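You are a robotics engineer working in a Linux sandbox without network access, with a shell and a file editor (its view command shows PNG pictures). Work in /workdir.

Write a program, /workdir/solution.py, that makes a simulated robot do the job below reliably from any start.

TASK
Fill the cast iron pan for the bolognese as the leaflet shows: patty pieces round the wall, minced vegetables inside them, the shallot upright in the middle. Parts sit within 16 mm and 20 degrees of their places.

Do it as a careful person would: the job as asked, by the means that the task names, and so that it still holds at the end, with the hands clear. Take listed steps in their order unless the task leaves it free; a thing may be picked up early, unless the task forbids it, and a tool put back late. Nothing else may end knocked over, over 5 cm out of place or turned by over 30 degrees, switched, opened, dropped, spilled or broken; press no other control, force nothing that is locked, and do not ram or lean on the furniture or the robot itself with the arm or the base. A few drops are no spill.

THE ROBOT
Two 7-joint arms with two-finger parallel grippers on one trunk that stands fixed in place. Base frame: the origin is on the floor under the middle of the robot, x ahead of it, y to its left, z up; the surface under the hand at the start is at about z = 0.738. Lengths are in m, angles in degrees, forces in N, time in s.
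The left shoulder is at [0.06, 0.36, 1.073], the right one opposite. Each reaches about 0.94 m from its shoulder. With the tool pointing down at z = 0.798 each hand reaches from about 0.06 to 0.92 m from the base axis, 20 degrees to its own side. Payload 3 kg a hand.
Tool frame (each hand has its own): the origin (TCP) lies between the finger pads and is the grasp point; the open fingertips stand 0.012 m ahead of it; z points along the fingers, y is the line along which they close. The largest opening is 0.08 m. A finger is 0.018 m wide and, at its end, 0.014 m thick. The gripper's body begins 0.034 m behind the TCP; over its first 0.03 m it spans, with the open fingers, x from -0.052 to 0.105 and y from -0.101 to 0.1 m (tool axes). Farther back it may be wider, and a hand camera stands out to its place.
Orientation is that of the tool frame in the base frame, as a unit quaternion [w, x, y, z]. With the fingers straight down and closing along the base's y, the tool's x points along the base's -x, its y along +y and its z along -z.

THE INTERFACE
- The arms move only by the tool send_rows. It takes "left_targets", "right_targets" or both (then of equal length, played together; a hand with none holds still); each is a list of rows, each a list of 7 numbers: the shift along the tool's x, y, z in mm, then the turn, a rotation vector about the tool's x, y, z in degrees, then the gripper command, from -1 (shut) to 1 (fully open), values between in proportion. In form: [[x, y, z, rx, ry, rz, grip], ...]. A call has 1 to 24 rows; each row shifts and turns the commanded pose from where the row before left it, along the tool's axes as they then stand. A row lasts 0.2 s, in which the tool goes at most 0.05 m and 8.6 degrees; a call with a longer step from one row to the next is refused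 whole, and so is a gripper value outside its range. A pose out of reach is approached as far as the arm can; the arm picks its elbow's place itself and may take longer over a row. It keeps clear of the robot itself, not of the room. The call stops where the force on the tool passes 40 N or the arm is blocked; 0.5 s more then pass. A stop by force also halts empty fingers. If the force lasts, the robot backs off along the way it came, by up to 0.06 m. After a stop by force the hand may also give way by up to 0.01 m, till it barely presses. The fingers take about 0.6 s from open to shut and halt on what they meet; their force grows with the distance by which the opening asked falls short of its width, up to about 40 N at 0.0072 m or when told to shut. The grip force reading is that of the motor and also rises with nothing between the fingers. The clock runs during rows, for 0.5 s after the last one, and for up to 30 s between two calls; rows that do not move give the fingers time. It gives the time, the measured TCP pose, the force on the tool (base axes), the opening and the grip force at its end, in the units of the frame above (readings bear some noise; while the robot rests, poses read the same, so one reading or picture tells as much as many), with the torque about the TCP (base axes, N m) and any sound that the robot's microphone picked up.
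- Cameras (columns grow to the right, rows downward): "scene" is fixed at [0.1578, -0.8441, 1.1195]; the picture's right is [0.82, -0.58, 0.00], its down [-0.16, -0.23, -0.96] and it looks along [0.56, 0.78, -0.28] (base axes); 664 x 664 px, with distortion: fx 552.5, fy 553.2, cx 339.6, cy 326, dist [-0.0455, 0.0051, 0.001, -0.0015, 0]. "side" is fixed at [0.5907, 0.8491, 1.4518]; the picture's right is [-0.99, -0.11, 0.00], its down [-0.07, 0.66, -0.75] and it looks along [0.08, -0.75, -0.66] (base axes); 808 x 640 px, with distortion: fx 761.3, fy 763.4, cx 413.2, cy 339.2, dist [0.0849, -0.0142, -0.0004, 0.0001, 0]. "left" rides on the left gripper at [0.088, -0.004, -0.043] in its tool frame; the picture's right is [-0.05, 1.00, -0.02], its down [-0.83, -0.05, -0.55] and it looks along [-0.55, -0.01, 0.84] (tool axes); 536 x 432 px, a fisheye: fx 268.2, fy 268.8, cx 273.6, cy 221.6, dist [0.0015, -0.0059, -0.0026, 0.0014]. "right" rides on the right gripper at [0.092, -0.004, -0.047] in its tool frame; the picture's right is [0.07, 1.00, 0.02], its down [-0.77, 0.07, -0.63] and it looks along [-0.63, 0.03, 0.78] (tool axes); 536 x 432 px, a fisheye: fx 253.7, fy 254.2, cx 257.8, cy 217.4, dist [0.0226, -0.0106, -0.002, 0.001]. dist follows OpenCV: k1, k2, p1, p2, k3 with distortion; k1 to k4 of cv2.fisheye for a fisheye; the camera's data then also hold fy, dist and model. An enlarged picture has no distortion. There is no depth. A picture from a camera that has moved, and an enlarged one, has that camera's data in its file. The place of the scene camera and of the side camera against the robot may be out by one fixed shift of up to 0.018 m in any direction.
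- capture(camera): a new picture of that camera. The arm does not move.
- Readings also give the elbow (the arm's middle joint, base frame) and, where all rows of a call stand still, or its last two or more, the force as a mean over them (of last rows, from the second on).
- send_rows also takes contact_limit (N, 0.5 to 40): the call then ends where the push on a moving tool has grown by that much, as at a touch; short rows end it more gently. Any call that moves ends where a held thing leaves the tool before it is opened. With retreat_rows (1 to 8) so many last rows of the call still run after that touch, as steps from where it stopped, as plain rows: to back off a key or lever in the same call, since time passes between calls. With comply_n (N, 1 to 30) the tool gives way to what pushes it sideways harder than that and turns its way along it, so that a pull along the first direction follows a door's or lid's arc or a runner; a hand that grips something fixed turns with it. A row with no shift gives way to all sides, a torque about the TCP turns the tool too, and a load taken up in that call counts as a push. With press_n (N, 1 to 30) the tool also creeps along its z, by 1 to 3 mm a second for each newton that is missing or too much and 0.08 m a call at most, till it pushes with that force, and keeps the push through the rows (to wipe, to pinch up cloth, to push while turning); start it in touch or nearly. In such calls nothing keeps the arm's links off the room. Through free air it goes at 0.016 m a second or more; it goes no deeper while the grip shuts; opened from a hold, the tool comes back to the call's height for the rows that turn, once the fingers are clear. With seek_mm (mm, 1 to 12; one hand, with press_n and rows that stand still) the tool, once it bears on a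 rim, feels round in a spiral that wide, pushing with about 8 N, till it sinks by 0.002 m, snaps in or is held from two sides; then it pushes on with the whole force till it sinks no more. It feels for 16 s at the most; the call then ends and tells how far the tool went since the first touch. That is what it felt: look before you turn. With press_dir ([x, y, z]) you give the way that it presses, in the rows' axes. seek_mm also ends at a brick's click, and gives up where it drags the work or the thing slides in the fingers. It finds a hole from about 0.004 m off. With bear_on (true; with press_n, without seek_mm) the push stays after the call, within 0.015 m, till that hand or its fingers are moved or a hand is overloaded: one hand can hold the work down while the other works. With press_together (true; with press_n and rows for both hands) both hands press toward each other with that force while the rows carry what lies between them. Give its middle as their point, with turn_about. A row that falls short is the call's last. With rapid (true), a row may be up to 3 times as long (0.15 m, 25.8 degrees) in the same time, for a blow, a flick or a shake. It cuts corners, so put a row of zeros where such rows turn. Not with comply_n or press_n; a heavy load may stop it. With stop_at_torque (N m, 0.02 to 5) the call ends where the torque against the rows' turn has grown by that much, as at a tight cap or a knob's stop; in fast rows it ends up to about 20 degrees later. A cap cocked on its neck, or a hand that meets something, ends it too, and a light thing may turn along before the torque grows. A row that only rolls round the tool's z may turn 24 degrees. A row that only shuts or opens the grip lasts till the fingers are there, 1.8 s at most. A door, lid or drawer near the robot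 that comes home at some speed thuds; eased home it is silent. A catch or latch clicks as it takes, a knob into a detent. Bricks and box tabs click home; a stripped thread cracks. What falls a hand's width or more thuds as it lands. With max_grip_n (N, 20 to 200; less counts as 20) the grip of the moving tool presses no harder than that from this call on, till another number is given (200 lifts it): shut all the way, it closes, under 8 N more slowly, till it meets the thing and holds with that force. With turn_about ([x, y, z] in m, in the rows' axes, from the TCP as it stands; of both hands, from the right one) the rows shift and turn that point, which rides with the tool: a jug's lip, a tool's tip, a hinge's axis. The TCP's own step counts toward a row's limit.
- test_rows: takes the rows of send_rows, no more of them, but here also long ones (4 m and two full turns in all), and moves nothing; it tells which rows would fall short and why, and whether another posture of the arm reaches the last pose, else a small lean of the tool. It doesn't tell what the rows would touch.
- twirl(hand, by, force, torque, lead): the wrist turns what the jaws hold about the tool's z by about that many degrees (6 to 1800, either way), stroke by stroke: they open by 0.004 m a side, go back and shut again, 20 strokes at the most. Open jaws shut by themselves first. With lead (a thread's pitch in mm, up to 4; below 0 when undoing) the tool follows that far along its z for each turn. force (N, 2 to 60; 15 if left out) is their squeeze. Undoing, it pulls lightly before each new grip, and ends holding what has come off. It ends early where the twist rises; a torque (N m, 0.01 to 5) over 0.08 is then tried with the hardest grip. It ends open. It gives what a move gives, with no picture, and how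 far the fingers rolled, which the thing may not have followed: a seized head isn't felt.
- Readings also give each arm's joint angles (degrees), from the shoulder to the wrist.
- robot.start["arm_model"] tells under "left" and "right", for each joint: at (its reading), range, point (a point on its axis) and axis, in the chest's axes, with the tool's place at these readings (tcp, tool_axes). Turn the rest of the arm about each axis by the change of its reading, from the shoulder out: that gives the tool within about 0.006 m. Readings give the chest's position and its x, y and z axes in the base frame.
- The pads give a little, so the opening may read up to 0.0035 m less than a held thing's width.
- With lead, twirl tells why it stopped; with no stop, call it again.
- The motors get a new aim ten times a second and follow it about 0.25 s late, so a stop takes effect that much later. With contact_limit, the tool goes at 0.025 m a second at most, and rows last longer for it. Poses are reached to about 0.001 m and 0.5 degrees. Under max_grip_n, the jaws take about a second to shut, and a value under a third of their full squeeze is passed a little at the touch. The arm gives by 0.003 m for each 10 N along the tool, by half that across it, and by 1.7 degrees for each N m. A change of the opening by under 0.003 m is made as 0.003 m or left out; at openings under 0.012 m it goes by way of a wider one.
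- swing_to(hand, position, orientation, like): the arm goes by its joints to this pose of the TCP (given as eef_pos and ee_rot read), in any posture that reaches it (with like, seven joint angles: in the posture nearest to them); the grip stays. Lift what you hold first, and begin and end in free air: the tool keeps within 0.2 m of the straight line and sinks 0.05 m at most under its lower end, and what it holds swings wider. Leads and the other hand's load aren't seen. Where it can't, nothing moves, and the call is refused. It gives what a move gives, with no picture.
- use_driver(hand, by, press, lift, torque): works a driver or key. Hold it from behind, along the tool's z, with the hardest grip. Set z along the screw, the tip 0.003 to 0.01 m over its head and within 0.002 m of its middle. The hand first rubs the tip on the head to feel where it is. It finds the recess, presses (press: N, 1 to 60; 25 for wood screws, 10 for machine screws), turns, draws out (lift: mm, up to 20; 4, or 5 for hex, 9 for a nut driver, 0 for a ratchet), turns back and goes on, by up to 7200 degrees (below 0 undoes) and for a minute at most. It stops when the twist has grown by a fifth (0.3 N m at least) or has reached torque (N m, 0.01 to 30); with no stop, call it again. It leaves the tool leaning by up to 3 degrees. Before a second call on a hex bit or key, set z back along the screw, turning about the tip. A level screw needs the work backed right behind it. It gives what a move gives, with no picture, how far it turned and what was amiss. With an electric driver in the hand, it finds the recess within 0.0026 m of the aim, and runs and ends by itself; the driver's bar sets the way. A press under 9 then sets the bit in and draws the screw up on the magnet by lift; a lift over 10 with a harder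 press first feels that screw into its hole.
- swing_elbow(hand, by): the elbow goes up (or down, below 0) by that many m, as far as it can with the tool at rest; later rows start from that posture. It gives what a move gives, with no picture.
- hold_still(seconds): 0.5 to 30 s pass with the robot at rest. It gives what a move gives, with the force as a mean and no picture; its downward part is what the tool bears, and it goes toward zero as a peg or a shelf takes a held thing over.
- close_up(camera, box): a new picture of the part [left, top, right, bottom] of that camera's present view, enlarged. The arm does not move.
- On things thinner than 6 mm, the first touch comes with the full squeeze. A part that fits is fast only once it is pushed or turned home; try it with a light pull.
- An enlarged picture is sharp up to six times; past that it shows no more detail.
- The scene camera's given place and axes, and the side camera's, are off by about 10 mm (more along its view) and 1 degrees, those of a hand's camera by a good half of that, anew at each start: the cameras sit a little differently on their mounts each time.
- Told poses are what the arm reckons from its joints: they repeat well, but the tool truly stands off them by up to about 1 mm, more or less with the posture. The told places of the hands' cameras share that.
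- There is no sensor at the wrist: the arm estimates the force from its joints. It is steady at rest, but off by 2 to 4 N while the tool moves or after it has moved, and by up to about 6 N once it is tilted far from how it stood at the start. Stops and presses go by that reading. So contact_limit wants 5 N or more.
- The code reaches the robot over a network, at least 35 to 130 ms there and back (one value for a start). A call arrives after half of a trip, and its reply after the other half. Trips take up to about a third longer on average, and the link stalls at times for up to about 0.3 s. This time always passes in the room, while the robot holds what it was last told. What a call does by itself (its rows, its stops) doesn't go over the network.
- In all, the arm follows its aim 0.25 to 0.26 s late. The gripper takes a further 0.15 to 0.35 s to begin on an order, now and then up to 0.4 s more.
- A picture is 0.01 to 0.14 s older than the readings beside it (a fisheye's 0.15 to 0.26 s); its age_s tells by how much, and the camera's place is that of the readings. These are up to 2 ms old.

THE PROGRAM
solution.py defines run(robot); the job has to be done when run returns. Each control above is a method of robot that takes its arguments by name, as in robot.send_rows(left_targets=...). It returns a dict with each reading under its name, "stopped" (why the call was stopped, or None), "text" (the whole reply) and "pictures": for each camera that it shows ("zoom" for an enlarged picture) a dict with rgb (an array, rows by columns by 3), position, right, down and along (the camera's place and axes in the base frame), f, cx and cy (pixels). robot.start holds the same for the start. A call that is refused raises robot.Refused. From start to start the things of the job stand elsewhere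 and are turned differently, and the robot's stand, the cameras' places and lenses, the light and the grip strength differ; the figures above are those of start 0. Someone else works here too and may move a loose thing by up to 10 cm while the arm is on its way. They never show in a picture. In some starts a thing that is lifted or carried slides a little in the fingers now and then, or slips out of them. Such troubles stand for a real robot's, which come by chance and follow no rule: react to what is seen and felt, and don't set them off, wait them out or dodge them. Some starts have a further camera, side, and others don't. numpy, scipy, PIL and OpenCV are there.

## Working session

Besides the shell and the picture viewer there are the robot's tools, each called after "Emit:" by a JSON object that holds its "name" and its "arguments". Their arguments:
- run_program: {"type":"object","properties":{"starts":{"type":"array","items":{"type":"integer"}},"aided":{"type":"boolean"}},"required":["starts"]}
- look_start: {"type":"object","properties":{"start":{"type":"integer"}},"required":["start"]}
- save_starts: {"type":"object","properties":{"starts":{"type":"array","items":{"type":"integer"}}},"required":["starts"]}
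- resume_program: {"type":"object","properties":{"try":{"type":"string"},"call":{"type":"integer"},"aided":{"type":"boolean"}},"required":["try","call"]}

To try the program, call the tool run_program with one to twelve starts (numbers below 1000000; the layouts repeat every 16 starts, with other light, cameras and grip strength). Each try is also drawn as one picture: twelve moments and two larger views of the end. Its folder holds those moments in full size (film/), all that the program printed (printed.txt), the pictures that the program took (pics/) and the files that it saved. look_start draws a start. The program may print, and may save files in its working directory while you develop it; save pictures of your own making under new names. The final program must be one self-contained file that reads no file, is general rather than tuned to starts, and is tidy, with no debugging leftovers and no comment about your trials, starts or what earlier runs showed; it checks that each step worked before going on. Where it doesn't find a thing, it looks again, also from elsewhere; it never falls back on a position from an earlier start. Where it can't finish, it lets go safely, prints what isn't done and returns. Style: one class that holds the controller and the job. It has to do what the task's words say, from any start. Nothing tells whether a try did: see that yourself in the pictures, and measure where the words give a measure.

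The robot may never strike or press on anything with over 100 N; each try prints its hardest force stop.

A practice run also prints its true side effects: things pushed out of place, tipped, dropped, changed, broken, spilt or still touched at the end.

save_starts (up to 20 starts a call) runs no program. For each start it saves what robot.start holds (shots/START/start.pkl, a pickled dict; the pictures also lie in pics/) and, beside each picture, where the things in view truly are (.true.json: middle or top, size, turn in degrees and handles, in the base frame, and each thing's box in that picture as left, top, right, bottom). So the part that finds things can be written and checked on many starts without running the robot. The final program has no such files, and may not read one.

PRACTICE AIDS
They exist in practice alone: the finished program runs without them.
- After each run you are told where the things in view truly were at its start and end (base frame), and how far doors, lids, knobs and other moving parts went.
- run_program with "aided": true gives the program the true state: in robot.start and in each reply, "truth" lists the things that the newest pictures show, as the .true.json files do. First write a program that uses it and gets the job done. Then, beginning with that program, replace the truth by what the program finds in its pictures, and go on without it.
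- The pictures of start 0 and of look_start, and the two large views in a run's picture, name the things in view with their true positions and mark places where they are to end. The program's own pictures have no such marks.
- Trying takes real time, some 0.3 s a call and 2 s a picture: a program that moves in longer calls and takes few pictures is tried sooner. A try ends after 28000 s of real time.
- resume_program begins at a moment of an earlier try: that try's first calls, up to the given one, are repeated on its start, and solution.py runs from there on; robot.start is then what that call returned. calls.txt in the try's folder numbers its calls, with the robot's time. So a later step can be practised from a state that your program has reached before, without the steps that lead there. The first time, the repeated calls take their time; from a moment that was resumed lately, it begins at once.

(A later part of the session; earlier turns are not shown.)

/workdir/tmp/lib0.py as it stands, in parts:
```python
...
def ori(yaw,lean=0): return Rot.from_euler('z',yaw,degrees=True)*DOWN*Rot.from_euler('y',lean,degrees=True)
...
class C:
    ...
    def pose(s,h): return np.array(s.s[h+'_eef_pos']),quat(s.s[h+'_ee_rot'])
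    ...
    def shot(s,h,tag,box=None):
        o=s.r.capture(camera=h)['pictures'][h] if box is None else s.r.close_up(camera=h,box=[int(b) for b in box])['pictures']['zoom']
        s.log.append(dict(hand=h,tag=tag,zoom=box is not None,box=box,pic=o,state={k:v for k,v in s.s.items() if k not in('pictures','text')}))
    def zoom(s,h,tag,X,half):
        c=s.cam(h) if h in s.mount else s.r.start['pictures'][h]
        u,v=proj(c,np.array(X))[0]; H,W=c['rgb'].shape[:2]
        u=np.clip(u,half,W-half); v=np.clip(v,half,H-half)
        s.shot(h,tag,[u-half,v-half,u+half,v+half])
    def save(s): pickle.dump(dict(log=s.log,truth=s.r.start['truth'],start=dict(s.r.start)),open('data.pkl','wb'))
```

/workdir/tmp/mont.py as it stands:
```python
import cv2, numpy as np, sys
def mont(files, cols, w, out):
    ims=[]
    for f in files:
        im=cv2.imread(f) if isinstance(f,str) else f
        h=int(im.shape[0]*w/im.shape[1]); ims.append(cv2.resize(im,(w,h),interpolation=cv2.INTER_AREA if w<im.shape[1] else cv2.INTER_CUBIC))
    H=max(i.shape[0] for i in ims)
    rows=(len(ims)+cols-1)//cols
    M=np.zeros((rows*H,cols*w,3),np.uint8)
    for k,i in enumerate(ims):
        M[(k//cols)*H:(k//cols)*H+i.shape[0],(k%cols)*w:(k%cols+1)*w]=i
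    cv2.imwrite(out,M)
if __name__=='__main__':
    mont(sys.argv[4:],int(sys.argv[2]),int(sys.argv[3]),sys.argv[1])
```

View /workdir/tmp/m.png

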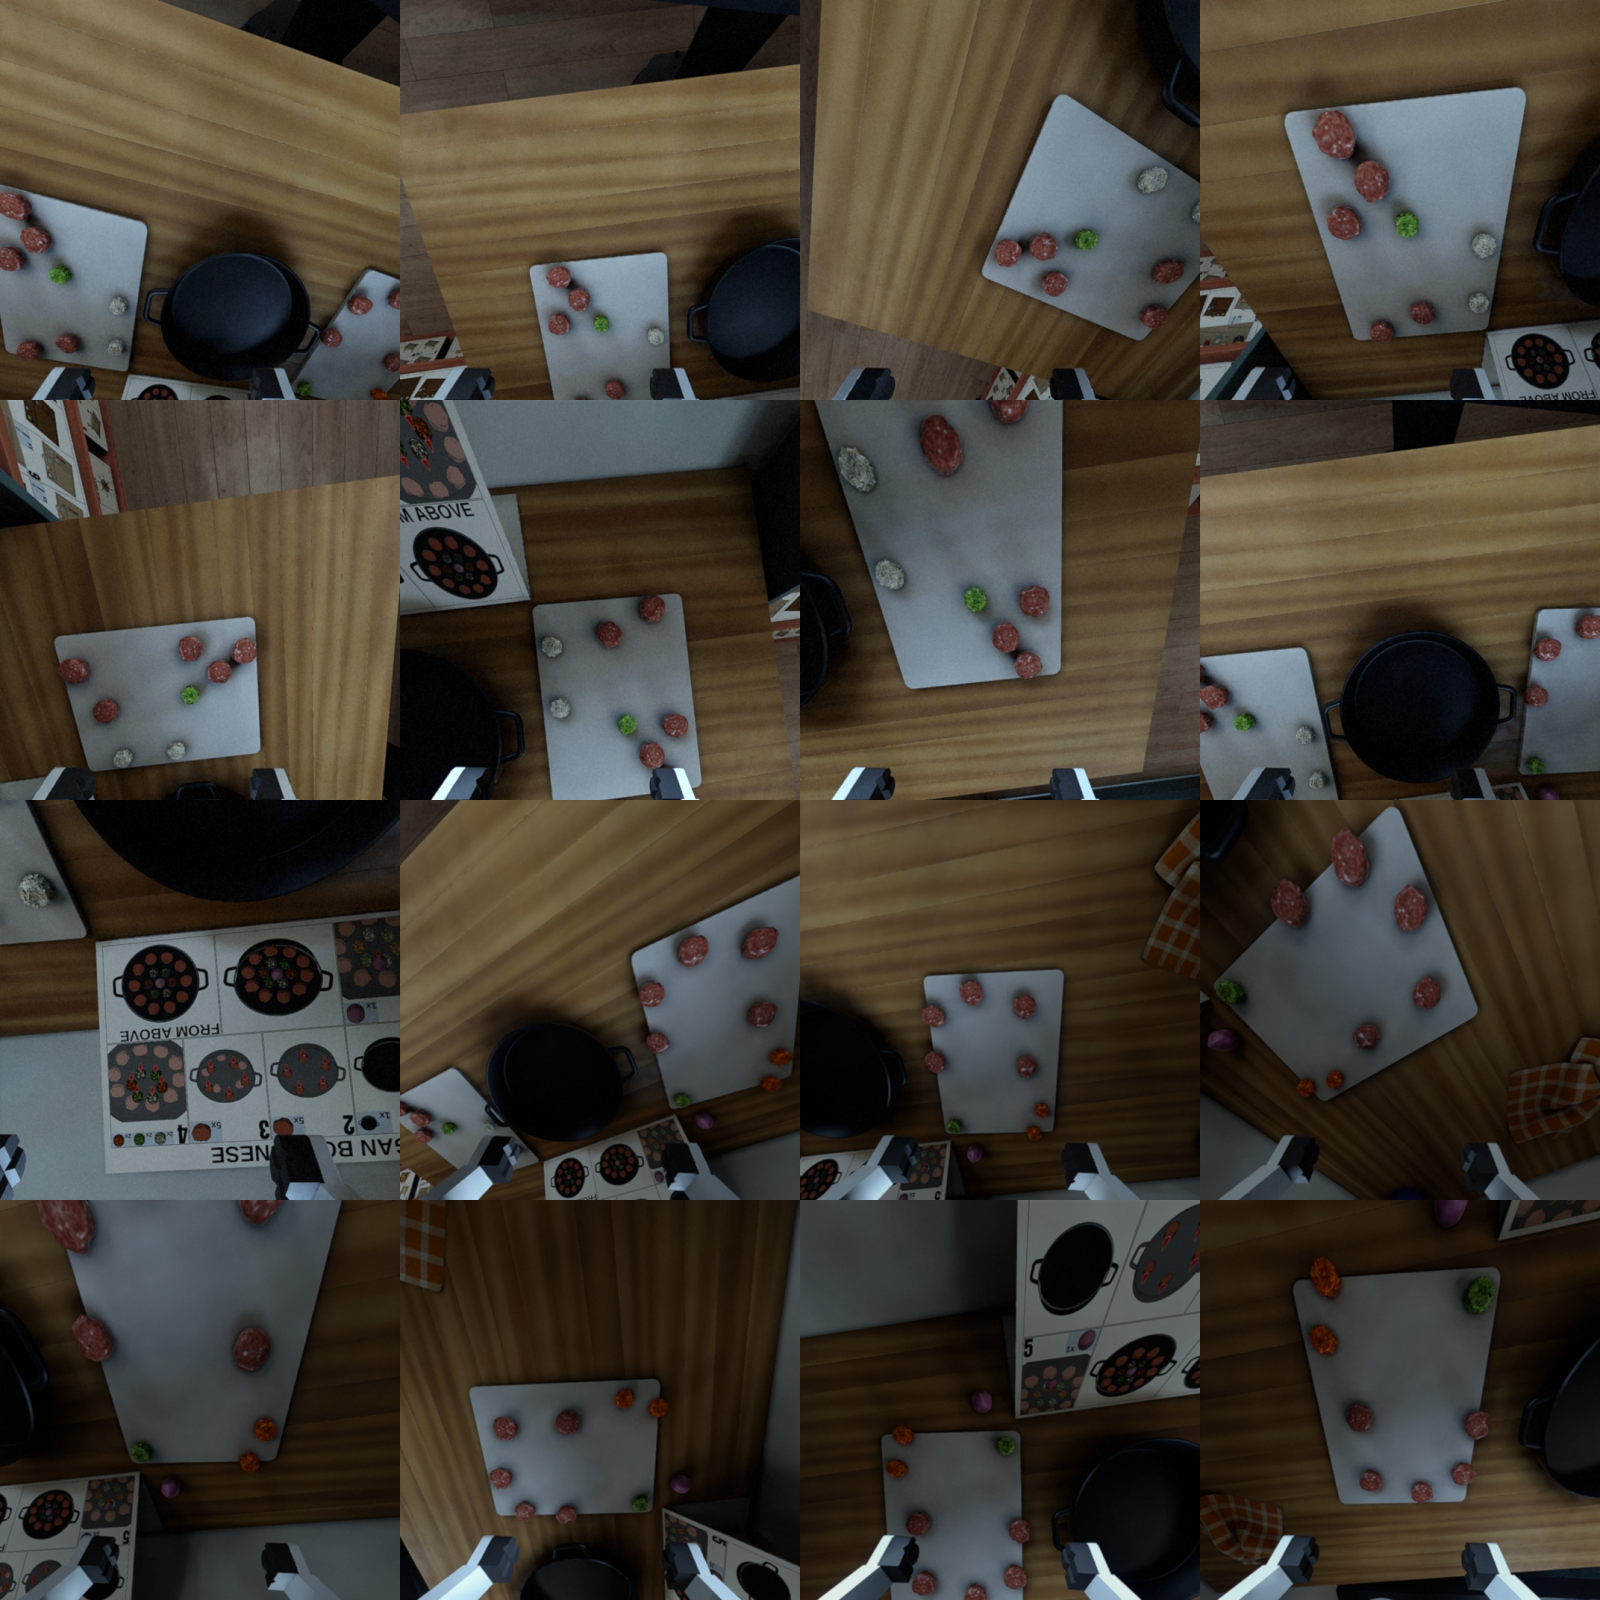

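```bash
cd /workdir; cat tmp/lib0.py > solution.py; cat >> solution.py <<'E'
SIDE={'left':1,'right':-1}
def bearing(h,p): return np.degrees(np.arctan2(p[1]-0.36*SIDE[h],p[0]-0.06))
def split(h,p,R):
    z=R.apply([0,0,1]); ax=np.cross([0,0,-1],z); t=ax/np.sinc(np.arccos(np.clip(-z[2],-1,1))/np.pi)
    x=(Rot.from_rotvec(-t)*R).apply([-1,0,0]); mid=bearing(h,p)-45*SIDE[h]
    return t,(np.degrees(np.arctan2(x[1],x[0]))-mid+180)%360-180+mid
def stretch(h,p,R):
    z=R.apply([0,0,1]); v=np.array([0.06,0.36*SIDE[h],1.073])-(p-0.207*z); a=v@z
    return np.hypot(a,np.linalg.norm(v-a*z)-0.088)
def run(robot):
    c=C(robot); T=robot.start['truth']; pan=np.array(T[0]['centre']); tz=pan[2]-T[0]['size'][2]/2
    def go(h,p,R):
        p=np.array(p,float); p0,R0=c.pose(h); t0,y0=split(h,p0,R0); t1,y1=split(h,p,R)
        n=int(np.ceil(max(1,np.linalg.norm(p-p0)/0.045,np.hypot(np.degrees(np.linalg.norm(t1-t0)),y1-y0)/7.5)))
        rows=[]; Rp=R0
        for i in range(1,n+1):
            Ri=Rot.from_rotvec(t0+(t1-t0)*i/n)*ori(y0+(y1-y0)*i/n)
            rows.append([*(Rp.inv().apply((p-p0)/n)*1000).tolist(),*(Rp.inv()*Ri).as_rotvec(degrees=True).tolist(),1]); Rp=Ri
        rows+=[[0,0,0,0,0,0,1]]*2
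        for k in range(0,len(rows),24): c.s=robot.send_rows(**{h+'_targets':rows[k:k+24]})
        if np.linalg.norm(c.pose(h)[0]-p)>0.008 or c.s['stopped']: print(h,np.round(p,3),c.s[h+'_eef_pos'],c.s['stopped'])
    def cam_at(h,X,R): go(h,np.array(X)-R.apply(c.mount[h][0]),R)
    def pair(h,tag,p,R,X,half,b):
        for sg in(-1,1): go(h,p+R.apply([0,sg*b/2,0]),R); c.zoom(h,tag,X,half)
    def up(h):
        p,R=c.pose(h); go(h,[min(p[0],0.72),p[1],max(p[2],0.9)],R)
    go('left',[0.42,0.45,1.05],ori(0))
    h='right'
    cam_at(h,[0.52,-0.1,1.12],ori(15,15)); c.shot(h,'lookout')
    cam_at(h,[pan[0]-0.06,pan[1]-0.02,1.07],ori(15,15)); c.shot(h,'pan'); c.zoom(h,'pan',pan+[0,0,0.03],190)
    cam_at(h,[pan[0]-0.06,pan[1]-0.02,1.02],ori(0,-20)); c.zoom(h,'leaf',pan+[0.22,0,0.05],150)
    for h in('right','left'):
        s=SIDE[h]; y=pan[1]+s*0.34
        for yaw,lean in((80*s,10),(0,0),(0,36),(-90*s,10),(-170*s,0),(-170*s,45)):
            cam_at(h,[0.62,y,0.99],ori(yaw,lean)); cam_at(h,[0.62,y,0.99],ori(yaw,lean)); c.shot(h,'cal')
        for X,lean in(([pan[0]-0.12,y,tz+0.02],15),([pan[0]+0.13,y,tz+0.02],5)):
            R=ori(bearing(h,X),lean); p=X-R.apply(c.mount[h][0]+0.3*c.mount[h][1][2]); pair(h,'survey',p,R,X,170,0.06)
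        todo=[(i,np.array(t['centre'])) for i,t in enumerate(T) if i and (t['centre'][1]-pan[1])*s>0]
        pic=c.log[-1]['pic']; best=(150,None)
        for l in c.log[-3::2]:
            pic=l['pic']; im=cv2.GaussianBlur(pic['rgb'].astype(np.float32),(0,0),2)+2
            n,lab,st,cen=cv2.connectedComponentsWithStats(((im[...,2]>1.25*im[...,1])&(im[...,0]>1.3*im[...,1])).astype(np.uint8))
            for k in range(1,n):
                if st[k,4]>best[0]:
                    d=pic['along']+pic['right']*(cen[k,0]-pic['cx'])/pic['f']+pic['down']*(cen[k,1]-pic['cy'])/pic['f']
                    best=(st[k,4],pic['position']+d*(tz+0.03-pic['position'][2])/d[2])
        if best[1] is not None and abs(best[1][1]-y)<0.25: todo.append((16,best[1]))
        near=[(i,X) for i,X in todo if X[0]<pan[0]+0.08 and stretch(h,X+[0,0,0.08],ori(0,10))<0.69]
        far=[(i,X) for i,X in todo if i not in dict(near)]
        for i,X in near: pair(h,f'close{i}',X+[0,0,0.08],ori(bearing(h,X),10),X,105,0.04)
        up(h)
        for k,(i,X) in enumerate(far):
            R=ori(bearing(h,X)+180,42)
            if k==0: go(h,[0.62,y,0.92],R)
            pair(h,f'close{i}',X+[-0.025,0,0.07],R,X,105,0.04)
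        up(h); go(h,[0.45,s*0.45,1.05],c.pose(h)[1])
    c.save()
E
df -h /workdir | tail -1
```

```text
/dev/vda        252G  2.1G   80G   3% /
```

Emit:
{"name": "run_program", "arguments": {"starts": [160,161,162,163,164,165,166,167,168,169,170,171], "aided": true}}

```text
start 160: the program ran to its end; ended at 163 s after 136 calls; force stops 0; side effects: none; picture: runs/015_start160/film.png
truly, at the start (base frame, m): cast iron pan middle [0.706, 0.001, 0.768], turned -88.0 degrees; patty piece middle [0.675, -0.286, 0.76], turned 136.0 degrees; patty piece middle [0.632, 0.412, 0.755], turned -105.0 degrees; patty piece middle [0.55, -0.252, 0.76], turned -131.0 degrees; patty piece middle [0.641, 0.331, 0.76], turned 45.0 degrees; patty piece middle [0.822, -0.355, 0.76], turned 150.0 degrees; patty piece middle [0.624, 0.263, 0.76], turned -9.0 degrees; patty piece middle [0.783, -0.475, 0.75], turned -161.0 degrees; patty piece middle [0.739, 0.45, 0.76], turned 69.0 degrees; patty piece middle [0.681, -0.412, 0.76], turned -92.0 degrees; patty piece middle [0.731, 0.291, 0.76], turned -134.0 degrees; minced carrot portion middle [0.684, -0.233, 0.759], turned -32.0 degrees; minced celery portion middle [0.915, 0.314, 0.759], turned -111.0 degrees; minced onion portion middle [0.607, -0.419, 0.759], turned -66.0 degrees; minced carrot portion middle [0.923, 0.416, 0.754], turned 1.0 degrees; minced celery portion middle [0.838, 0.167, 0.753], turned 89.0 degrees
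truly, at the end (base frame, m): cast iron pan middle [0.706, 0.001, 0.768], turned -88.0 degrees; patty piece middle [0.675, -0.286, 0.76], turned 136.0 degrees; patty piece middle [0.632, 0.412, 0.755], turned -105.0 degrees; patty piece middle [0.55, -0.252, 0.76], turned -131.0 degrees; patty piece middle [0.641, 0.331, 0.76], turned 45.0 degrees; patty piece middle [0.822, -0.355, 0.76], turned 150.0 degrees; patty piece middle [0.624, 0.263, 0.76], turned -9.0 degrees; patty piece middle [0.783, -0.475, 0.75], turned -161.0 degrees; patty piece middle [0.739, 0.45, 0.76], turned 69.0 degrees; patty piece middle [0.681, -0.412, 0.76], turned -92.0 degrees; patty piece middle [0.731, 0.291, 0.76], turned -134.0 degrees; minced carrot portion middle [0.684, -0.233, 0.759], turned -32.0 degrees; minced celery portion middle [0.915, 0.314, 0.759], turned -111.0 degrees; minced onion portion middle [0.607, -0.419, 0.759], turned -66.0 degrees; minced carrot portion middle [0.923, 0.416, 0.754], turned 1.0 degrees; minced celery portion middle [0.838, 0.167, 0.753], turned 89.0 degrees
right [ 0.72  -0.     1.006] [0.7056, -0.0093, 1.0113] None

start 161: the program ran to its end; ended at 154 s after 135 calls; force stops 0; side effects: none; picture: runs/015_start161/film.png
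truly, at the start (base frame, m): cast iron pan middle [0.658, -0.194, 0.777], turned -94.0 degrees; patty piece middle [0.525, -0.611, 0.768], turned 64.0 degrees; patty piece middle [0.565, 0.025, 0.768], turned -136.0 degrees; patty piece middle [0.64, -0.555, 0.768], turned 100.0 degrees; patty piece middle [0.527, 0.109, 0.768], turned -143.0 degrees; patty piece middle [0.672, -0.646, 0.768], turned 25.0 degrees; patty piece middle [0.648, 0.088, 0.768], turned -171.0 degrees; patty piece middle [0.777, -0.621, 0.768], turned 51.0 degrees; patty piece middle [0.642, 0.161, 0.768], turned -108.0 degrees; patty piece middle [0.639, -0.444, 0.768], turned -126.0 degrees; patty piece middle [0.628, 0.239, 0.768], turned 72.0 degrees; minced carrot portion middle [0.821, -0.487, 0.767], turned -32.0 degrees; minced celery portion middle [0.727, 0.067, 0.767], turned 15.0 degrees; minced onion portion middle [0.808, -0.546, 0.767], turned -22.0 degrees; minced carrot portion middle [0.746, -0.542, 0.767], turned 46.0 degrees; minced celery portion middle [0.861, 0.128, 0.757], turned -175.0 degrees
truly, at the end (base frame, m): cast iron pan middle [0.658, -0.194, 0.777], turned -94.0 degrees; patty piece middle [0.525, -0.611, 0.768], turned 64.0 degrees; patty piece middle [0.565, 0.025, 0.768], turned -136.0 degrees; patty piece middle [0.64, -0.555, 0.768], turned 100.0 degrees; patty piece middle [0.527, 0.109, 0.768], turned -143.0 degrees; patty piece middle [0.672, -0.646, 0.768], turned 25.0 degrees; patty piece middle [0.648, 0.088, 0.768], turned -171.0 degrees; patty piece middle [0.777, -0.621, 0.768], turned 51.0 degrees; patty piece middle [0.642, 0.161, 0.768], turned -108.0 degrees; patty piece middle [0.639, -0.444, 0.768], turned -126.0 degrees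; patty piece middle [0.628, 0.239, 0.768], turned 72.0 degrees; minced carrot portion middle [0.821, -0.487, 0.767], turned -32.0 degrees; minced celery portion middle [0.727, 0.067, 0.767], turned 15.0 degrees; minced onion portion middle [0.808, -0.546, 0.767], turned -22.0 degrees; minced carrot portion middle [0.746, -0.542, 0.767], turned 46.0 degrees; minced celery portion middle [0.861, 0.128, 0.757], turned -175.0 degrees

start 162: the program ran to its end; ended at 151 s after 134 calls; force stops 0; side effects: none; picture: runs/015_start162/film.png
truly, at the start (base frame, m): cast iron pan middle [0.642, -0.071, 0.762], turned -97.0 degrees; patty piece middle [0.563, -0.398, 0.753], turned 102.0 degrees; patty piece middle [0.555, 0.332, 0.753], turned 130.0 degrees; patty piece middle [0.657, -0.368, 0.753], turned -13.0 degrees; patty piece middle [0.495, 0.253, 0.753], turned -152.0 degrees; patty piece middle [0.495, -0.397, 0.753], turned 127.0 degrees; patty piece middle [0.49, 0.305, 0.753], turned 52.0 degrees; patty piece middle [0.712, -0.516, 0.753], turned 31.0 degrees; patty piece middle [0.629, 0.147, 0.753], turned -44.0 degrees; patty piece middle [0.715, -0.471, 0.753], turned 92.0 degrees; patty piece middle [0.544, 0.231, 0.753], turned 117.0 degrees; minced carrot portion middle [0.719, -0.405, 0.752], turned -18.0 degrees; minced celery portion middle [0.565, -0.492, 0.752], turned 58.0 degrees; minced onion portion middle [0.761, 0.342, 0.752], turned 65.0 degrees; minced carrot portion middle [0.612, -0.431, 0.752], turned -17.0 degrees; minced celery portion middle [0.699, 0.352, 0.752], turned -9.0 degrees
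truly, at the end (base frame, m): cast iron pan middle [0.642, -0.071, 0.762], turned -97.0 degrees; patty piece middle [0.563, -0.398, 0.753], turned 102.0 degrees; patty piece middle [0.555, 0.332, 0.753], turned 130.0 degrees; patty piece middle [0.657, -0.368, 0.753], turned -13.0 degrees; patty piece middle [0.495, 0.253, 0.753], turned -152.0 degrees; patty piece middle [0.495, -0.397, 0.753], turned 127.0 degrees; patty piece middle [0.49, 0.305, 0.753], turned 52.0 degrees; patty piece middle [0.712, -0.516, 0.753], turned 31.0 degrees; patty piece middle [0.629, 0.147, 0.753], turned -44.0 degrees; patty piece middle [0.715, -0.471, 0.753], turned 92.0 degrees; patty piece middle [0.544, 0.231, 0.753], turned 117.0 degrees; minced carrot portion middle [0.719, -0.405, 0.752], turned -18.0 degrees; minced celery portion middle [0.565, -0.492, 0.752], turned 58.0 degrees; minced onion portion middle [0.761, 0.342, 0.752], turned 65.0 degrees; minced carrot portion middle [0.612, -0.431, 0.752], turned -17.0 degrees; minced celery portion middle [0.699, 0.352, 0.752], turned -9.0 degrees

start 163: the program ran to its end; ended at 155 s after 129 calls; force stops 0; side effects: none; picture: runs/015_start163/film.png
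truly, at the start (base frame, m): cast iron pan middle [0.739, -0.146, 0.761], turned -72.0 degrees; patty piece middle [0.632, -0.492, 0.754], turned 66.0 degrees; patty piece middle [0.524, 0.265, 0.754], turned 94.0 degrees; patty piece middle [0.711, -0.587, 0.754], turned -117.0 degrees; patty piece middle [0.556, 0.127, 0.754], turned 108.0 degrees; patty piece middle [0.905, -0.491, 0.754], turned 128.0 degrees; patty piece middle [0.55, 0.022, 0.749], turned -157.0 degrees; patty piece middle [0.718, -0.501, 0.754], turned -160.0 degrees; patty piece middle [0.668, 0.27, 0.754], turned -86.0 degrees; patty piece middle [0.637, -0.446, 0.754], turned -112.0 degrees; patty piece middle [0.664, 0.089, 0.754], turned -55.0 degrees; minced carrot portion middle [0.786, 0.214, 0.753], turned 33.0 degrees; minced celery portion middle [0.844, -0.461, 0.753], turned 28.0 degrees; minced onion portion middle [0.738, -0.35, 0.748], turned -93.0 degrees; minced carrot portion middle [0.718, 0.271, 0.753], turned -180.0 degrees; minced celery portion middle [0.793, -0.539, 0.753], turned 21.0 degrees
truly, at the end (base frame, m): cast iron pan middle [0.739, -0.146, 0.761], turned -72.0 degrees; patty piece middle [0.632, -0.492, 0.754], turned 66.0 degrees; patty piece middle [0.524, 0.265, 0.754], turned 94.0 degrees; patty piece middle [0.711, -0.587, 0.754], turned -117.0 degrees; patty piece middle [0.556, 0.127, 0.754], turned 108.0 degrees; patty piece middle [0.905, -0.491, 0.754], turned 128.0 degrees; patty piece middle [0.55, 0.022, 0.749], turned -157.0 degrees; patty piece middle [0.718, -0.501, 0.754], turned -160.0 degrees; patty piece middle [0.668, 0.27, 0.754], turned -86.0 degrees; patty piece middle [0.637, -0.446, 0.754], turned -112.0 degrees; patty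 piece middle [0.664, 0.089, 0.754], turned -55.0 degrees; minced carrot portion middle [0.786, 0.214, 0.753], turned 33.0 degrees; minced celery portion middle [0.844, -0.461, 0.753], turned 28.0 degrees; minced onion portion middle [0.738, -0.35, 0.748], turned -93.0 degrees; minced carrot portion middle [0.718, 0.271, 0.753], turned -180.0 degrees; minced celery portion middle [0.793, -0.539, 0.753], turned 21.0 degrees

start 164: the program ran to its end; ended at 167 s after 140 calls; force stops 0; side effects: none; picture: runs/015_start164/film.png
truly, at the start (base frame, m): cast iron pan middle [0.684, 0.041, 0.773], turned -81.0 degrees; patty piece middle [0.561, -0.186, 0.767], turned 86.0 degrees; patty piece middle [0.606, 0.418, 0.767], turned 78.0 degrees; patty piece middle [0.608, -0.412, 0.767], turned 63.0 degrees; patty piece middle [0.588, 0.373, 0.767], turned -98.0 degrees; patty piece middle [0.887, -0.255, 0.756], turned -60.0 degrees; patty piece middle [0.639, 0.264, 0.767], turned 22.0 degrees; patty piece middle [0.66, -0.408, 0.767], turned -82.0 degrees; patty piece middle [0.673, 0.379, 0.767], turned -81.0 degrees; patty piece middle [0.787, -0.308, 0.767], turned 176.0 degrees; patty piece middle [0.661, 0.456, 0.767], turned 3.0 degrees; minced carrot portion middle [0.76, -0.375, 0.766], turned -129.0 degrees; minced celery portion middle [0.788, -0.243, 0.766], turned 105.0 degrees; minced onion portion middle [0.8, 0.286, 0.766], turned 96.0 degrees; minced carrot portion middle [0.839, 0.523, 0.766], turned -97.0 degrees; minced celery portion middle [0.781, -0.173, 0.766], turned 41.0 degrees
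truly, at the end (base frame, m): cast iron pan middle [0.684, 0.041, 0.773], turned -81.0 degrees; patty piece middle [0.561, -0.186, 0.767], turned 86.0 degrees; patty piece middle [0.606, 0.418, 0.767], turned 78.0 degrees; patty piece middle [0.608, -0.412, 0.767], turned 63.0 degrees; patty piece middle [0.588, 0.373, 0.767], turned -98.0 degrees; patty piece middle [0.887, -0.255, 0.756], turned -60.0 degrees; patty piece middle [0.639, 0.264, 0.767], turned 22.0 degrees; patty piece middle [0.66, -0.408, 0.767], turned -82.0 degrees; patty piece middle [0.673, 0.379, 0.767], turned -81.0 degrees; patty piece middle [0.787, -0.308, 0.767], turned 176.0 degrees; patty piece middle [0.661, 0.456, 0.767], turned 3.0 degrees; minced carrot portion middle [0.76, -0.375, 0.766], turned -129.0 degrees; minced celery portion middle [0.788, -0.243, 0.766], turned 105.0 degrees; minced onion portion middle [0.8, 0.286, 0.766], turned 96.0 degrees; minced carrot portion middle [0.839, 0.523, 0.766], turned -97.0 degrees; minced celery portion middle [0.781, -0.173, 0.766], turned 41.0 degrees
right [0.697 0.045 1.002] [0.6827, 0.0307, 1.0082] None

start 165: the program ran to its end; ended at 158 s after 136 calls; force stops 0; side effects: none; picture: runs/015_start165/film.png
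truly, at the start (base frame, m): cast iron pan middle [0.669, -0.013, 0.766], turned -83.0 degrees; patty piece middle [0.847, -0.302, 0.759], turned -84.0 degrees; patty piece middle [0.535, 0.372, 0.759], turned -62.0 degrees; patty piece middle [0.704, -0.41, 0.759], turned 122.0 degrees; patty piece middle [0.514, 0.278, 0.759], turned -54.0 degrees; patty piece middle [0.656, -0.374, 0.759], turned 44.0 degrees; patty piece middle [0.554, 0.208, 0.759], turned -61.0 degrees; patty piece middle [0.615, -0.41, 0.759], turned -37.0 degrees; patty piece middle [0.647, 0.386, 0.759], turned 20.0 degrees; patty piece middle [0.891, -0.368, 0.759], turned 172.0 degrees; patty piece middle [0.639, 0.204, 0.759], turned -118.0 degrees; minced carrot portion middle [0.743, 0.426, 0.758], turned 3.0 degrees; minced celery portion middle [0.703, -0.332, 0.758], turned 83.0 degrees; minced onion portion middle [0.727, -0.225, 0.758], turned -59.0 degrees; minced carrot portion middle [0.8, 0.415, 0.758], turned 105.0 degrees; minced celery portion middle [0.789, 0.234, 0.758], turned 174.0 degrees
truly, at the end (base frame, m): cast iron pan middle [0.669, -0.013, 0.766], turned -83.0 degrees; patty piece middle [0.847, -0.302, 0.759], turned -84.0 degrees; patty piece middle [0.535, 0.372, 0.759], turned -62.0 degrees; patty piece middle [0.704, -0.41, 0.759], turned 122.0 degrees; patty piece middle [0.514, 0.278, 0.759], turned -54.0 degrees; patty piece middle [0.656, -0.374, 0.759], turned 44.0 degrees; patty piece middle [0.554, 0.208, 0.759], turned -61.0 degrees; patty piece middle [0.615, -0.41, 0.759], turned -37.0 degrees; patty piece middle [0.647, 0.386, 0.759], turned 20.0 degrees; patty piece middle [0.891, -0.368, 0.759], turned 172.0 degrees; patty piece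 middle [0.639, 0.204, 0.759], turned -118.0 degrees; minced carrot portion middle [0.743, 0.426, 0.758], turned 3.0 degrees; minced celery portion middle [0.703, -0.332, 0.758], turned 83.0 degrees; minced onion portion middle [0.727, -0.225, 0.758], turned -59.0 degrees; minced carrot portion middle [0.8, 0.415, 0.758], turned 105.0 degrees; minced celery portion middle [0.789, 0.234, 0.758], turned 174.0 degrees

start 166: the program ran to its end; ended at 160 s after 132 calls; force stops 0; side effects: none; picture: runs/015_start166/film.png
truly, at the start (base frame, m): cast iron pan middle [0.687, -0.111, 0.772], turned -77.0 degrees; patty piece middle [0.599, -0.327, 0.763], turned 64.0 degrees; patty piece middle [0.698, 0.135, 0.763], turned 95.0 degrees; patty piece middle [0.65, -0.365, 0.763], turned -151.0 degrees; patty piece middle [0.654, 0.278, 0.763], turned 42.0 degrees; patty piece middle [0.638, -0.424, 0.763], turned 40.0 degrees; patty piece middle [0.597, 0.179, 0.763], turned 131.0 degrees; patty piece middle [0.79, -0.557, 0.763], turned 83.0 degrees; patty piece middle [0.739, 0.306, 0.763], turned 163.0 degrees; patty piece middle [0.696, -0.424, 0.763], turned -84.0 degrees; patty piece middle [0.765, 0.163, 0.763], turned 80.0 degrees; minced carrot portion middle [0.813, -0.469, 0.762], turned -166.0 degrees; minced celery portion middle [0.672, -0.543, 0.762], turned -46.0 degrees; minced onion portion middle [0.628, -0.545, 0.762], turned 56.0 degrees; minced carrot portion middle [0.924, 0.185, 0.752], turned -17.0 degrees; minced celery portion middle [0.816, 0.325, 0.762], turned 54.0 degrees
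truly, at the end (base frame, m): cast iron pan middle [0.687, -0.111, 0.772], turned -77.0 degrees; patty piece middle [0.599, -0.327, 0.763], turned 64.0 degrees; patty piece middle [0.698, 0.135, 0.763], turned 95.0 degrees; patty piece middle [0.65, -0.365, 0.763], turned -151.0 degrees; patty piece middle [0.654, 0.278, 0.763], turned 42.0 degrees; patty piece middle [0.638, -0.424, 0.763], turned 40.0 degrees; patty piece middle [0.597, 0.179, 0.763], turned 131.0 degrees; patty piece middle [0.79, -0.557, 0.763], turned 83.0 degrees; patty piece middle [0.739, 0.306, 0.763], turned 163.0 degrees; patty piece middle [0.696, -0.424, 0.763], turned -84.0 degrees; patty piece middle [0.765, 0.163, 0.763], turned 80.0 degrees; minced carrot portion middle [0.813, -0.469, 0.762], turned -166.0 degrees; minced celery portion middle [0.672, -0.543, 0.762], turned -46.0 degrees; minced onion portion middle [0.628, -0.545, 0.762], turned 56.0 degrees; minced carrot portion middle [0.924, 0.185, 0.752], turned -17.0 degrees; minced celery portion middle [0.816, 0.325, 0.762], turned 54.0 degrees

start 167: the program ran to its end; ended at 153 s after 136 calls; force stops 0; side effects: none; picture: runs/015_start167/film.png
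truly, at the start (base frame, m): cast iron pan middle [0.632, -0.037, 0.772], turned -92.0 degrees; patty piece middle [0.442, -0.429, 0.765], turned 124.0 degrees; patty piece middle [0.547, 0.417, 0.765], turned -58.0 degrees; patty piece middle [0.701, -0.404, 0.765], turned -176.0 degrees; patty piece middle [0.636, 0.398, 0.765], turned -89.0 degrees; patty piece middle [0.552, -0.289, 0.765], turned 161.0 degrees; patty piece middle [0.625, 0.355, 0.765], turned 6.0 degrees; patty piece middle [0.666, -0.326, 0.765], turned 76.0 degrees; patty piece middle [0.605, 0.206, 0.765], turned -134.0 degrees; patty piece middle [0.539, -0.227, 0.765], turned -17.0 degrees; patty piece middle [0.523, 0.306, 0.765], turned -65.0 degrees; minced carrot portion middle [0.789, -0.328, 0.764], turned 99.0 degrees; minced celery portion middle [0.577, -0.363, 0.764], turned 177.0 degrees; minced onion portion middle [0.569, -0.448, 0.764], turned 5.0 degrees; minced carrot portion middle [0.735, 0.436, 0.755], turned -17.0 degrees; minced celery portion middle [0.826, 0.363, 0.764], turned -141.0 degrees
truly, at the end (base frame, m): cast iron pan middle [0.632, -0.037, 0.772], turned -92.0 degrees; patty piece middle [0.442, -0.429, 0.765], turned 124.0 degrees; patty piece middle [0.547, 0.417, 0.765], turned -58.0 degrees; patty piece middle [0.701, -0.404, 0.765], turned -176.0 degrees; patty piece middle [0.636, 0.398, 0.765], turned -89.0 degrees; patty piece middle [0.552, -0.289, 0.765], turned 161.0 degrees; patty piece middle [0.625, 0.355, 0.765], turned 6.0 degrees; patty piece middle [0.666, -0.326, 0.765], turned 76.0 degrees; patty piece middle [0.605, 0.206, 0.765], turned -134.0 degrees; patty piece middle [0.539, -0.227, 0.765], turned -17.0 degrees; patty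 piece middle [0.523, 0.306, 0.765], turned -65.0 degrees; minced carrot portion middle [0.789, -0.328, 0.764], turned 99.0 degrees; minced celery portion middle [0.577, -0.363, 0.764], turned 177.0 degrees; minced onion portion middle [0.569, -0.448, 0.764], turned 5.0 degrees; minced carrot portion middle [0.735, 0.436, 0.755], turned -17.0 degrees; minced celery portion middle [0.826, 0.363, 0.764], turned -141.0 degrees

start 168: the program ran to its end; ended at 160 s after 136 calls; force stops 0; side effects: none; picture: runs/015_start168/film.png
truly, at the start (base frame, m): cast iron pan middle [0.683, -0.066, 0.769], turned -84.0 degrees; patty piece middle [0.543, -0.299, 0.761], turned 41.0 degrees; patty piece middle [0.655, 0.384, 0.761], turned -82.0 degrees; patty piece middle [0.504, -0.483, 0.761], turned -59.0 degrees; patty piece middle [0.679, 0.254, 0.761], turned -69.0 degrees; patty piece middle [0.6, -0.442, 0.761], turned -104.0 degrees; patty piece middle [0.616, 0.182, 0.761], turned -139.0 degrees; patty piece middle [0.589, -0.495, 0.761], turned -90.0 degrees; patty piece middle [0.752, 0.282, 0.761], turned 67.0 degrees; patty piece middle [0.733, -0.525, 0.761], turned 87.0 degrees; patty piece middle [0.707, 0.194, 0.761], turned 61.0 degrees; minced carrot portion middle [0.515, -0.332, 0.76], turned -32.0 degrees; minced celery portion middle [0.614, -0.362, 0.76], turned -178.0 degrees; minced onion portion middle [0.826, -0.397, 0.75], turned 14.0 degrees; minced carrot portion middle [0.862, 0.162, 0.76], turned -157.0 degrees; minced celery portion middle [0.848, 0.314, 0.76], turned 22.0 degrees
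truly, at the end (base frame, m): cast iron pan middle [0.683, -0.066, 0.769], turned -84.0 degrees; patty piece middle [0.543, -0.299, 0.761], turned 41.0 degrees; patty piece middle [0.655, 0.384, 0.761], turned -82.0 degrees; patty piece middle [0.504, -0.483, 0.761], turned -59.0 degrees; patty piece middle [0.679, 0.254, 0.761], turned -69.0 degrees; patty piece middle [0.6, -0.442, 0.761], turned -104.0 degrees; patty piece middle [0.616, 0.182, 0.761], turned -139.0 degrees; patty piece middle [0.589, -0.495, 0.761], turned -90.0 degrees; patty piece middle [0.752, 0.282, 0.761], turned 67.0 degrees; patty piece middle [0.733, -0.525, 0.761], turned 87.0 degrees; patty piece middle [0.707, 0.194, 0.761], turned 61.0 degrees; minced carrot portion middle [0.515, -0.332, 0.76], turned -32.0 degrees; minced celery portion middle [0.614, -0.362, 0.76], turned -178.0 degrees; minced onion portion middle [0.826, -0.397, 0.75], turned 14.0 degrees; minced carrot portion middle [0.862, 0.162, 0.76], turned -157.0 degrees; minced celery portion middle [0.848, 0.314, 0.76], turned 22.0 degrees

start 169: the program ran to its end; ended at 161 s after 136 calls; force stops 0; side effects: none; picture: runs/015_start169/film.png
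truly, at the start (base frame, m): cast iron pan middle [0.724, -0.046, 0.771], turned -81.0 degrees; patty piece middle [0.67, -0.263, 0.764], turned -126.0 degrees; patty piece middle [0.669, 0.296, 0.764], turned 53.0 degrees; patty piece middle [0.848, -0.383, 0.764], turned 163.0 degrees; patty piece middle [0.551, 0.259, 0.764], turned 93.0 degrees; patty piece middle [0.662, -0.472, 0.764], turned 155.0 degrees; patty piece middle [0.662, 0.155, 0.764], turned 111.0 degrees; patty piece middle [0.778, -0.281, 0.764], turned 142.0 degrees; patty piece middle [0.559, 0.141, 0.764], turned 114.0 degrees; patty piece middle [0.673, -0.377, 0.764], turned -35.0 degrees; patty piece middle [0.635, 0.395, 0.764], turned 159.0 degrees; minced carrot portion middle [0.759, -0.483, 0.763], turned 93.0 degrees; minced celery portion middle [0.919, -0.257, 0.763], turned -79.0 degrees; minced onion portion middle [0.854, -0.455, 0.763], turned 8.0 degrees; minced carrot portion middle [0.751, 0.455, 0.753], turned -5.0 degrees; minced celery portion middle [0.794, 0.175, 0.763], turned 142.0 degrees
truly, at the end (base frame, m): cast iron pan middle [0.724, -0.046, 0.771], turned -81.0 degrees; patty piece middle [0.67, -0.263, 0.764], turned -126.0 degrees; patty piece middle [0.669, 0.296, 0.764], turned 53.0 degrees; patty piece middle [0.848, -0.383, 0.764], turned 163.0 degrees; patty piece middle [0.551, 0.259, 0.764], turned 93.0 degrees; patty piece middle [0.662, -0.472, 0.764], turned 155.0 degrees; patty piece middle [0.662, 0.155, 0.764], turned 111.0 degrees; patty piece middle [0.778, -0.281, 0.764], turned 142.0 degrees; patty piece middle [0.559, 0.141, 0.764], turned 114.0 degrees; patty piece middle [0.673, -0.377, 0.764], turned -35.0 degrees; patty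 piece middle [0.635, 0.395, 0.764], turned 159.0 degrees; minced carrot portion middle [0.759, -0.483, 0.763], turned 93.0 degrees; minced celery portion middle [0.919, -0.257, 0.763], turned -79.0 degrees; minced onion portion middle [0.854, -0.455, 0.763], turned 8.0 degrees; minced carrot portion middle [0.751, 0.455, 0.753], turned -5.0 degrees; minced celery portion middle [0.794, 0.175, 0.763], turned 142.0 degrees
right [ 0.734 -0.039  1.002] [0.7224, -0.0415, 1.0055] None

start 170: the program ran to its end; ended at 154 s after 134 calls; force stops 0; side effects: none; picture: runs/015_start170/film.png
truly, at the start (base frame, m): cast iron pan middle [0.684, -0.076, 0.772], turned -89.0 degrees; patty piece middle [0.685, -0.378, 0.764], turned 12.0 degrees; patty piece middle [0.62, 0.344, 0.764], turned 147.0 degrees; patty piece middle [0.469, -0.41, 0.764], turned -129.0 degrees; patty piece middle [0.713, 0.144, 0.764], turned -58.0 degrees; patty piece middle [0.623, -0.3, 0.764], turned -48.0 degrees; patty piece middle [0.616, 0.134, 0.764], turned 122.0 degrees; patty piece middle [0.553, -0.492, 0.764], turned -107.0 degrees; patty piece middle [0.588, 0.165, 0.764], turned 117.0 degrees; patty piece middle [0.529, -0.311, 0.764], turned 56.0 degrees; patty piece middle [0.687, 0.357, 0.764], turned -94.0 degrees; minced carrot portion middle [0.854, 0.145, 0.763], turned -35.0 degrees; minced celery portion middle [0.737, -0.455, 0.763], turned -61.0 degrees; minced onion portion middle [0.756, 0.246, 0.763], turned -10.0 degrees; minced carrot portion middle [0.687, -0.467, 0.763], turned -34.0 degrees; minced celery portion middle [0.864, 0.318, 0.763], turned 1.0 degrees
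truly, at the end (base frame, m): cast iron pan middle [0.684, -0.076, 0.772], turned -89.0 degrees; patty piece middle [0.685, -0.378, 0.764], turned 12.0 degrees; patty piece middle [0.62, 0.344, 0.764], turned 147.0 degrees; patty piece middle [0.469, -0.41, 0.764], turned -129.0 degrees; patty piece middle [0.713, 0.144, 0.764], turned -58.0 degrees; patty piece middle [0.623, -0.3, 0.764], turned -48.0 degrees; patty piece middle [0.616, 0.134, 0.764], turned 122.0 degrees; patty piece middle [0.553, -0.492, 0.764], turned -107.0 degrees; patty piece middle [0.588, 0.165, 0.764], turned 117.0 degrees; patty piece middle [0.529, -0.311, 0.764], turned 56.0 degrees; patty piece middle [0.687, 0.357, 0.764], turned -94.0 degrees; minced carrot portion middle [0.854, 0.145, 0.763], turned -35.0 degrees; minced celery portion middle [0.737, -0.455, 0.763], turned -61.0 degrees; minced onion portion middle [0.756, 0.246, 0.763], turned -10.0 degrees; minced carrot portion middle [0.687, -0.467, 0.763], turned -34.0 degrees; minced celery portion middle [0.864, 0.318, 0.763], turned 1.0 degrees

start 171: the program ran to its end; ended at 163 s after 134 calls; force stops 0; side effects: none; picture: runs/015_start171/film.png
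truly, at the start (base frame, m): cast iron pan middle [0.704, -0.046, 0.763], turned -71.0 degrees; patty piece middle [0.766, -0.484, 0.755], turned 138.0 degrees; patty piece middle [0.561, 0.408, 0.755], turned 169.0 degrees; patty piece middle [0.613, -0.373, 0.755], turned 142.0 degrees; patty piece middle [0.56, 0.296, 0.755], turned 169.0 degrees; patty piece middle [0.655, -0.447, 0.755], turned 144.0 degrees; patty piece middle [0.6, 0.174, 0.755], turned 6.0 degrees; patty piece middle [0.838, -0.46, 0.755], turned 154.0 degrees; patty piece middle [0.529, 0.178, 0.755], turned -136.0 degrees; patty piece middle [0.708, -0.301, 0.755], turned -164.0 degrees; patty piece middle [0.68, 0.394, 0.755], turned -14.0 degrees; minced carrot portion middle [0.871, -0.349, 0.754], turned -58.0 degrees; minced celery portion middle [0.854, -0.277, 0.754], turned 164.0 degrees; minced onion portion middle [0.758, 0.385, 0.754], turned -108.0 degrees; minced carrot portion middle [0.711, 0.163, 0.754], turned 179.0 degrees; minced celery portion middle [0.889, -0.436, 0.754], turned -117.0 degrees
truly, at the end (base frame, m): cast iron pan middle [0.704, -0.046, 0.763], turned -71.0 degrees; patty piece middle [0.766, -0.484, 0.755], turned 138.0 degrees; patty piece middle [0.561, 0.408, 0.755], turned 169.0 degrees; patty piece middle [0.613, -0.373, 0.755], turned 142.0 degrees; patty piece middle [0.56, 0.296, 0.755], turned 169.0 degrees; patty piece middle [0.655, -0.447, 0.755], turned 144.0 degrees; patty piece middle [0.6, 0.174, 0.755], turned 6.0 degrees; patty piece middle [0.838, -0.46, 0.755], turned 154.0 degrees; patty piece middle [0.529, 0.178, 0.755], turned -136.0 degrees; patty piece middle [0.708, -0.301, 0.755], turned -164.0 degrees; patty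 piece middle [0.68, 0.394, 0.755], turned -14.0 degrees; minced carrot portion middle [0.871, -0.349, 0.754], turned -58.0 degrees; minced celery portion middle [0.854, -0.277, 0.754], turned 164.0 degrees; minced onion portion middle [0.758, 0.385, 0.754], turned -108.0 degrees; minced carrot portion middle [0.711, 0.163, 0.754], turned 179.0 degrees; minced celery portion middle [0.889, -0.436, 0.754], turned -117.0 degrees
right [ 0.866 -0.416  0.824] [0.853, -0.3756, 0.8232] None
right [ 0.862 -0.456  0.824] [0.8535, -0.3966, 0.8247] None
```

```bash
cd /workdir; cp solution.py tmp/collect.py; python3 - <<'E'
import pickle,sys,numpy as np,cv2; sys.path.insert(0,'tmp')
from mont import mont
ims=[]
for s in range(160,172):
    d=pickle.load(open(f'runs/015_start{s}/data.pkl','rb'))
    im=[l for l in d['log'] if l['tag']=='leaf'][0]['pic']['rgb'][::-1,::-1,::-1].astype(np.float32)
    ims.append(np.clip(im*230/np.percentile(im,99),0,255).astype(np.uint8)[60:400])
    if s==171:
        for l in d['log']:
            if l['hand']=='right' and l['tag'][:2] in('cl','su'): print(l['tag'],l['state']['right_eef_pos'],l['state']['right_joint angles'])
        am=d['start']['arm_model']; print(am['right'])
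mont(ims,3,536,'tmp/m.png')
E
```

```text
survey [0.5837, -0.3965, 0.9783] [-16.5, 10.9, 13.1, 116.7, -2.6, 68.0, 0.9]
survey [0.5869, -0.3355, 0.9786] [-12.8, 11.1, 15.6, 116.6, -1.5, 67.5, 6.6]
survey [0.7946, -0.3939, 0.9753] [-11.0, 44.1, 13.0, 66.9, -9.4, 75.1, 3.8]
survey [0.7964, -0.3345, 0.9755] [-6.8, 44.6, 13.7, 66.1, -9.4, 75.5, 7.9]
close1 [0.7624, -0.5038, 0.8351] [-17.4, 52.8, 8.5, 71.5, -7.5, 66.0, 2.1]
close1 [0.7697, -0.4638, 0.8342] [-14.2, 53.4, 8.7, 70.4, -7.5, 67.0, 5.3]
close3 [0.6121, -0.3935, 0.8348] [-17.4, 26.9, 14.1, 118.6, -9.6, 45.4, 4.3]
close3 [0.6136, -0.3528, 0.8348] [-14.3, 27.1, 15.1, 118.5, -9.3, 45.4, 8.0]
close5 [0.6517, -0.4673, 0.836] [-19.7, 33.2, 10.3, 106.7, -8.0, 51.2, 3.5]
close5 [0.6577, -0.4275, 0.8351] [-17.0, 33.2, 11.2, 107.3, -7.5, 50.1, 6.7]
close9 [0.7105, -0.3201, 0.8343] [-8.1, 41.3, 13.9, 93.3, -11.5, 56.9, 5.3]
close9 [0.7057, -0.2815, 0.8351] [-6.8, 41.4, 16.2, 93.6, -12.6, 57.0, 8.9]
close7 [0.8157, -0.4402, 0.8252] [6.2, 59.3, -29.4, 73.6, -104.6, -20.6, -59.0]
close7 [0.8102, -0.48, 0.8253] [-0.3, 58.6, -25.0, 73.8, -104.0, -20.6, -65.4]
close11 [0.8458, -0.3291, 0.8235] [17.9, 73.0, -44.7, 52.6, -107.8, -31.0, -37.5]
close11 [0.8463, -0.3684, 0.8247] [13.2, 73.3, -43.4, 50.9, -106.9, -32.7, -41.4]
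close12 [0.8273, -0.2576, 0.8237] [23.3, 66.5, -38.6, 63.4, -106.5, -26.3, -46.8]
close12 [0.8304, -0.2971, 0.8236] [17.5, 65.0, -34.2, 64.7, -105.0, -26.0, -54.8]
close15 [0.853, -0.3756, 0.8232] [7.6, 77.4, -36.0, 35.5, -128.6, -33.1, -20.8]
close15 [0.8535, -0.3966, 0.8247] [5.9, 76.6, -34.8, 36.8, -128.4, -32.2, -23.0]
{'at': [8.24, 2.82, 4.89, 116.94, -0.29, 60.24, 13.29], 'range': [[-164.0, 164.0], [-99.0, 99.0], [-164.0, 164.0], [6.0, 174.0], [-164.0, 164.0], [-33.0, 179.0], [-209.0, 119.0]], 'point': [[0.06, -0.36, 0.0], [0.06, -0.36, 0.0], [0.0754, -0.3578, 0.3156], [0.1556, -0.339, 0.3116], [0.5201, -0.2535, 0.1927], [0.5201, -0.2535, 0.1927], [0.6057, -0.2334, 0.0857]], 'axis': [[0.0, 0.0, 1.0], [-0.1433, 0.9897, 0.0], [0.0487, 0.007, 0.9988], [-0.2271, 0.9739, 0.0042], [0.8451, 0.1992, -0.4962], [-0.2295, 0.9733, -0.0002], [0.0003, -0.0001, -1.0]], 'slides': [False, False, False, False, False, False, False], 'tcp': [0.6058, -0.2334, -0.0143], 'tool_axes': [[-1.0, 0.0003, -0.0003], [0.0003, 1.0, -0.0001], [0.0003, -0.0001, -1.0]]}
```

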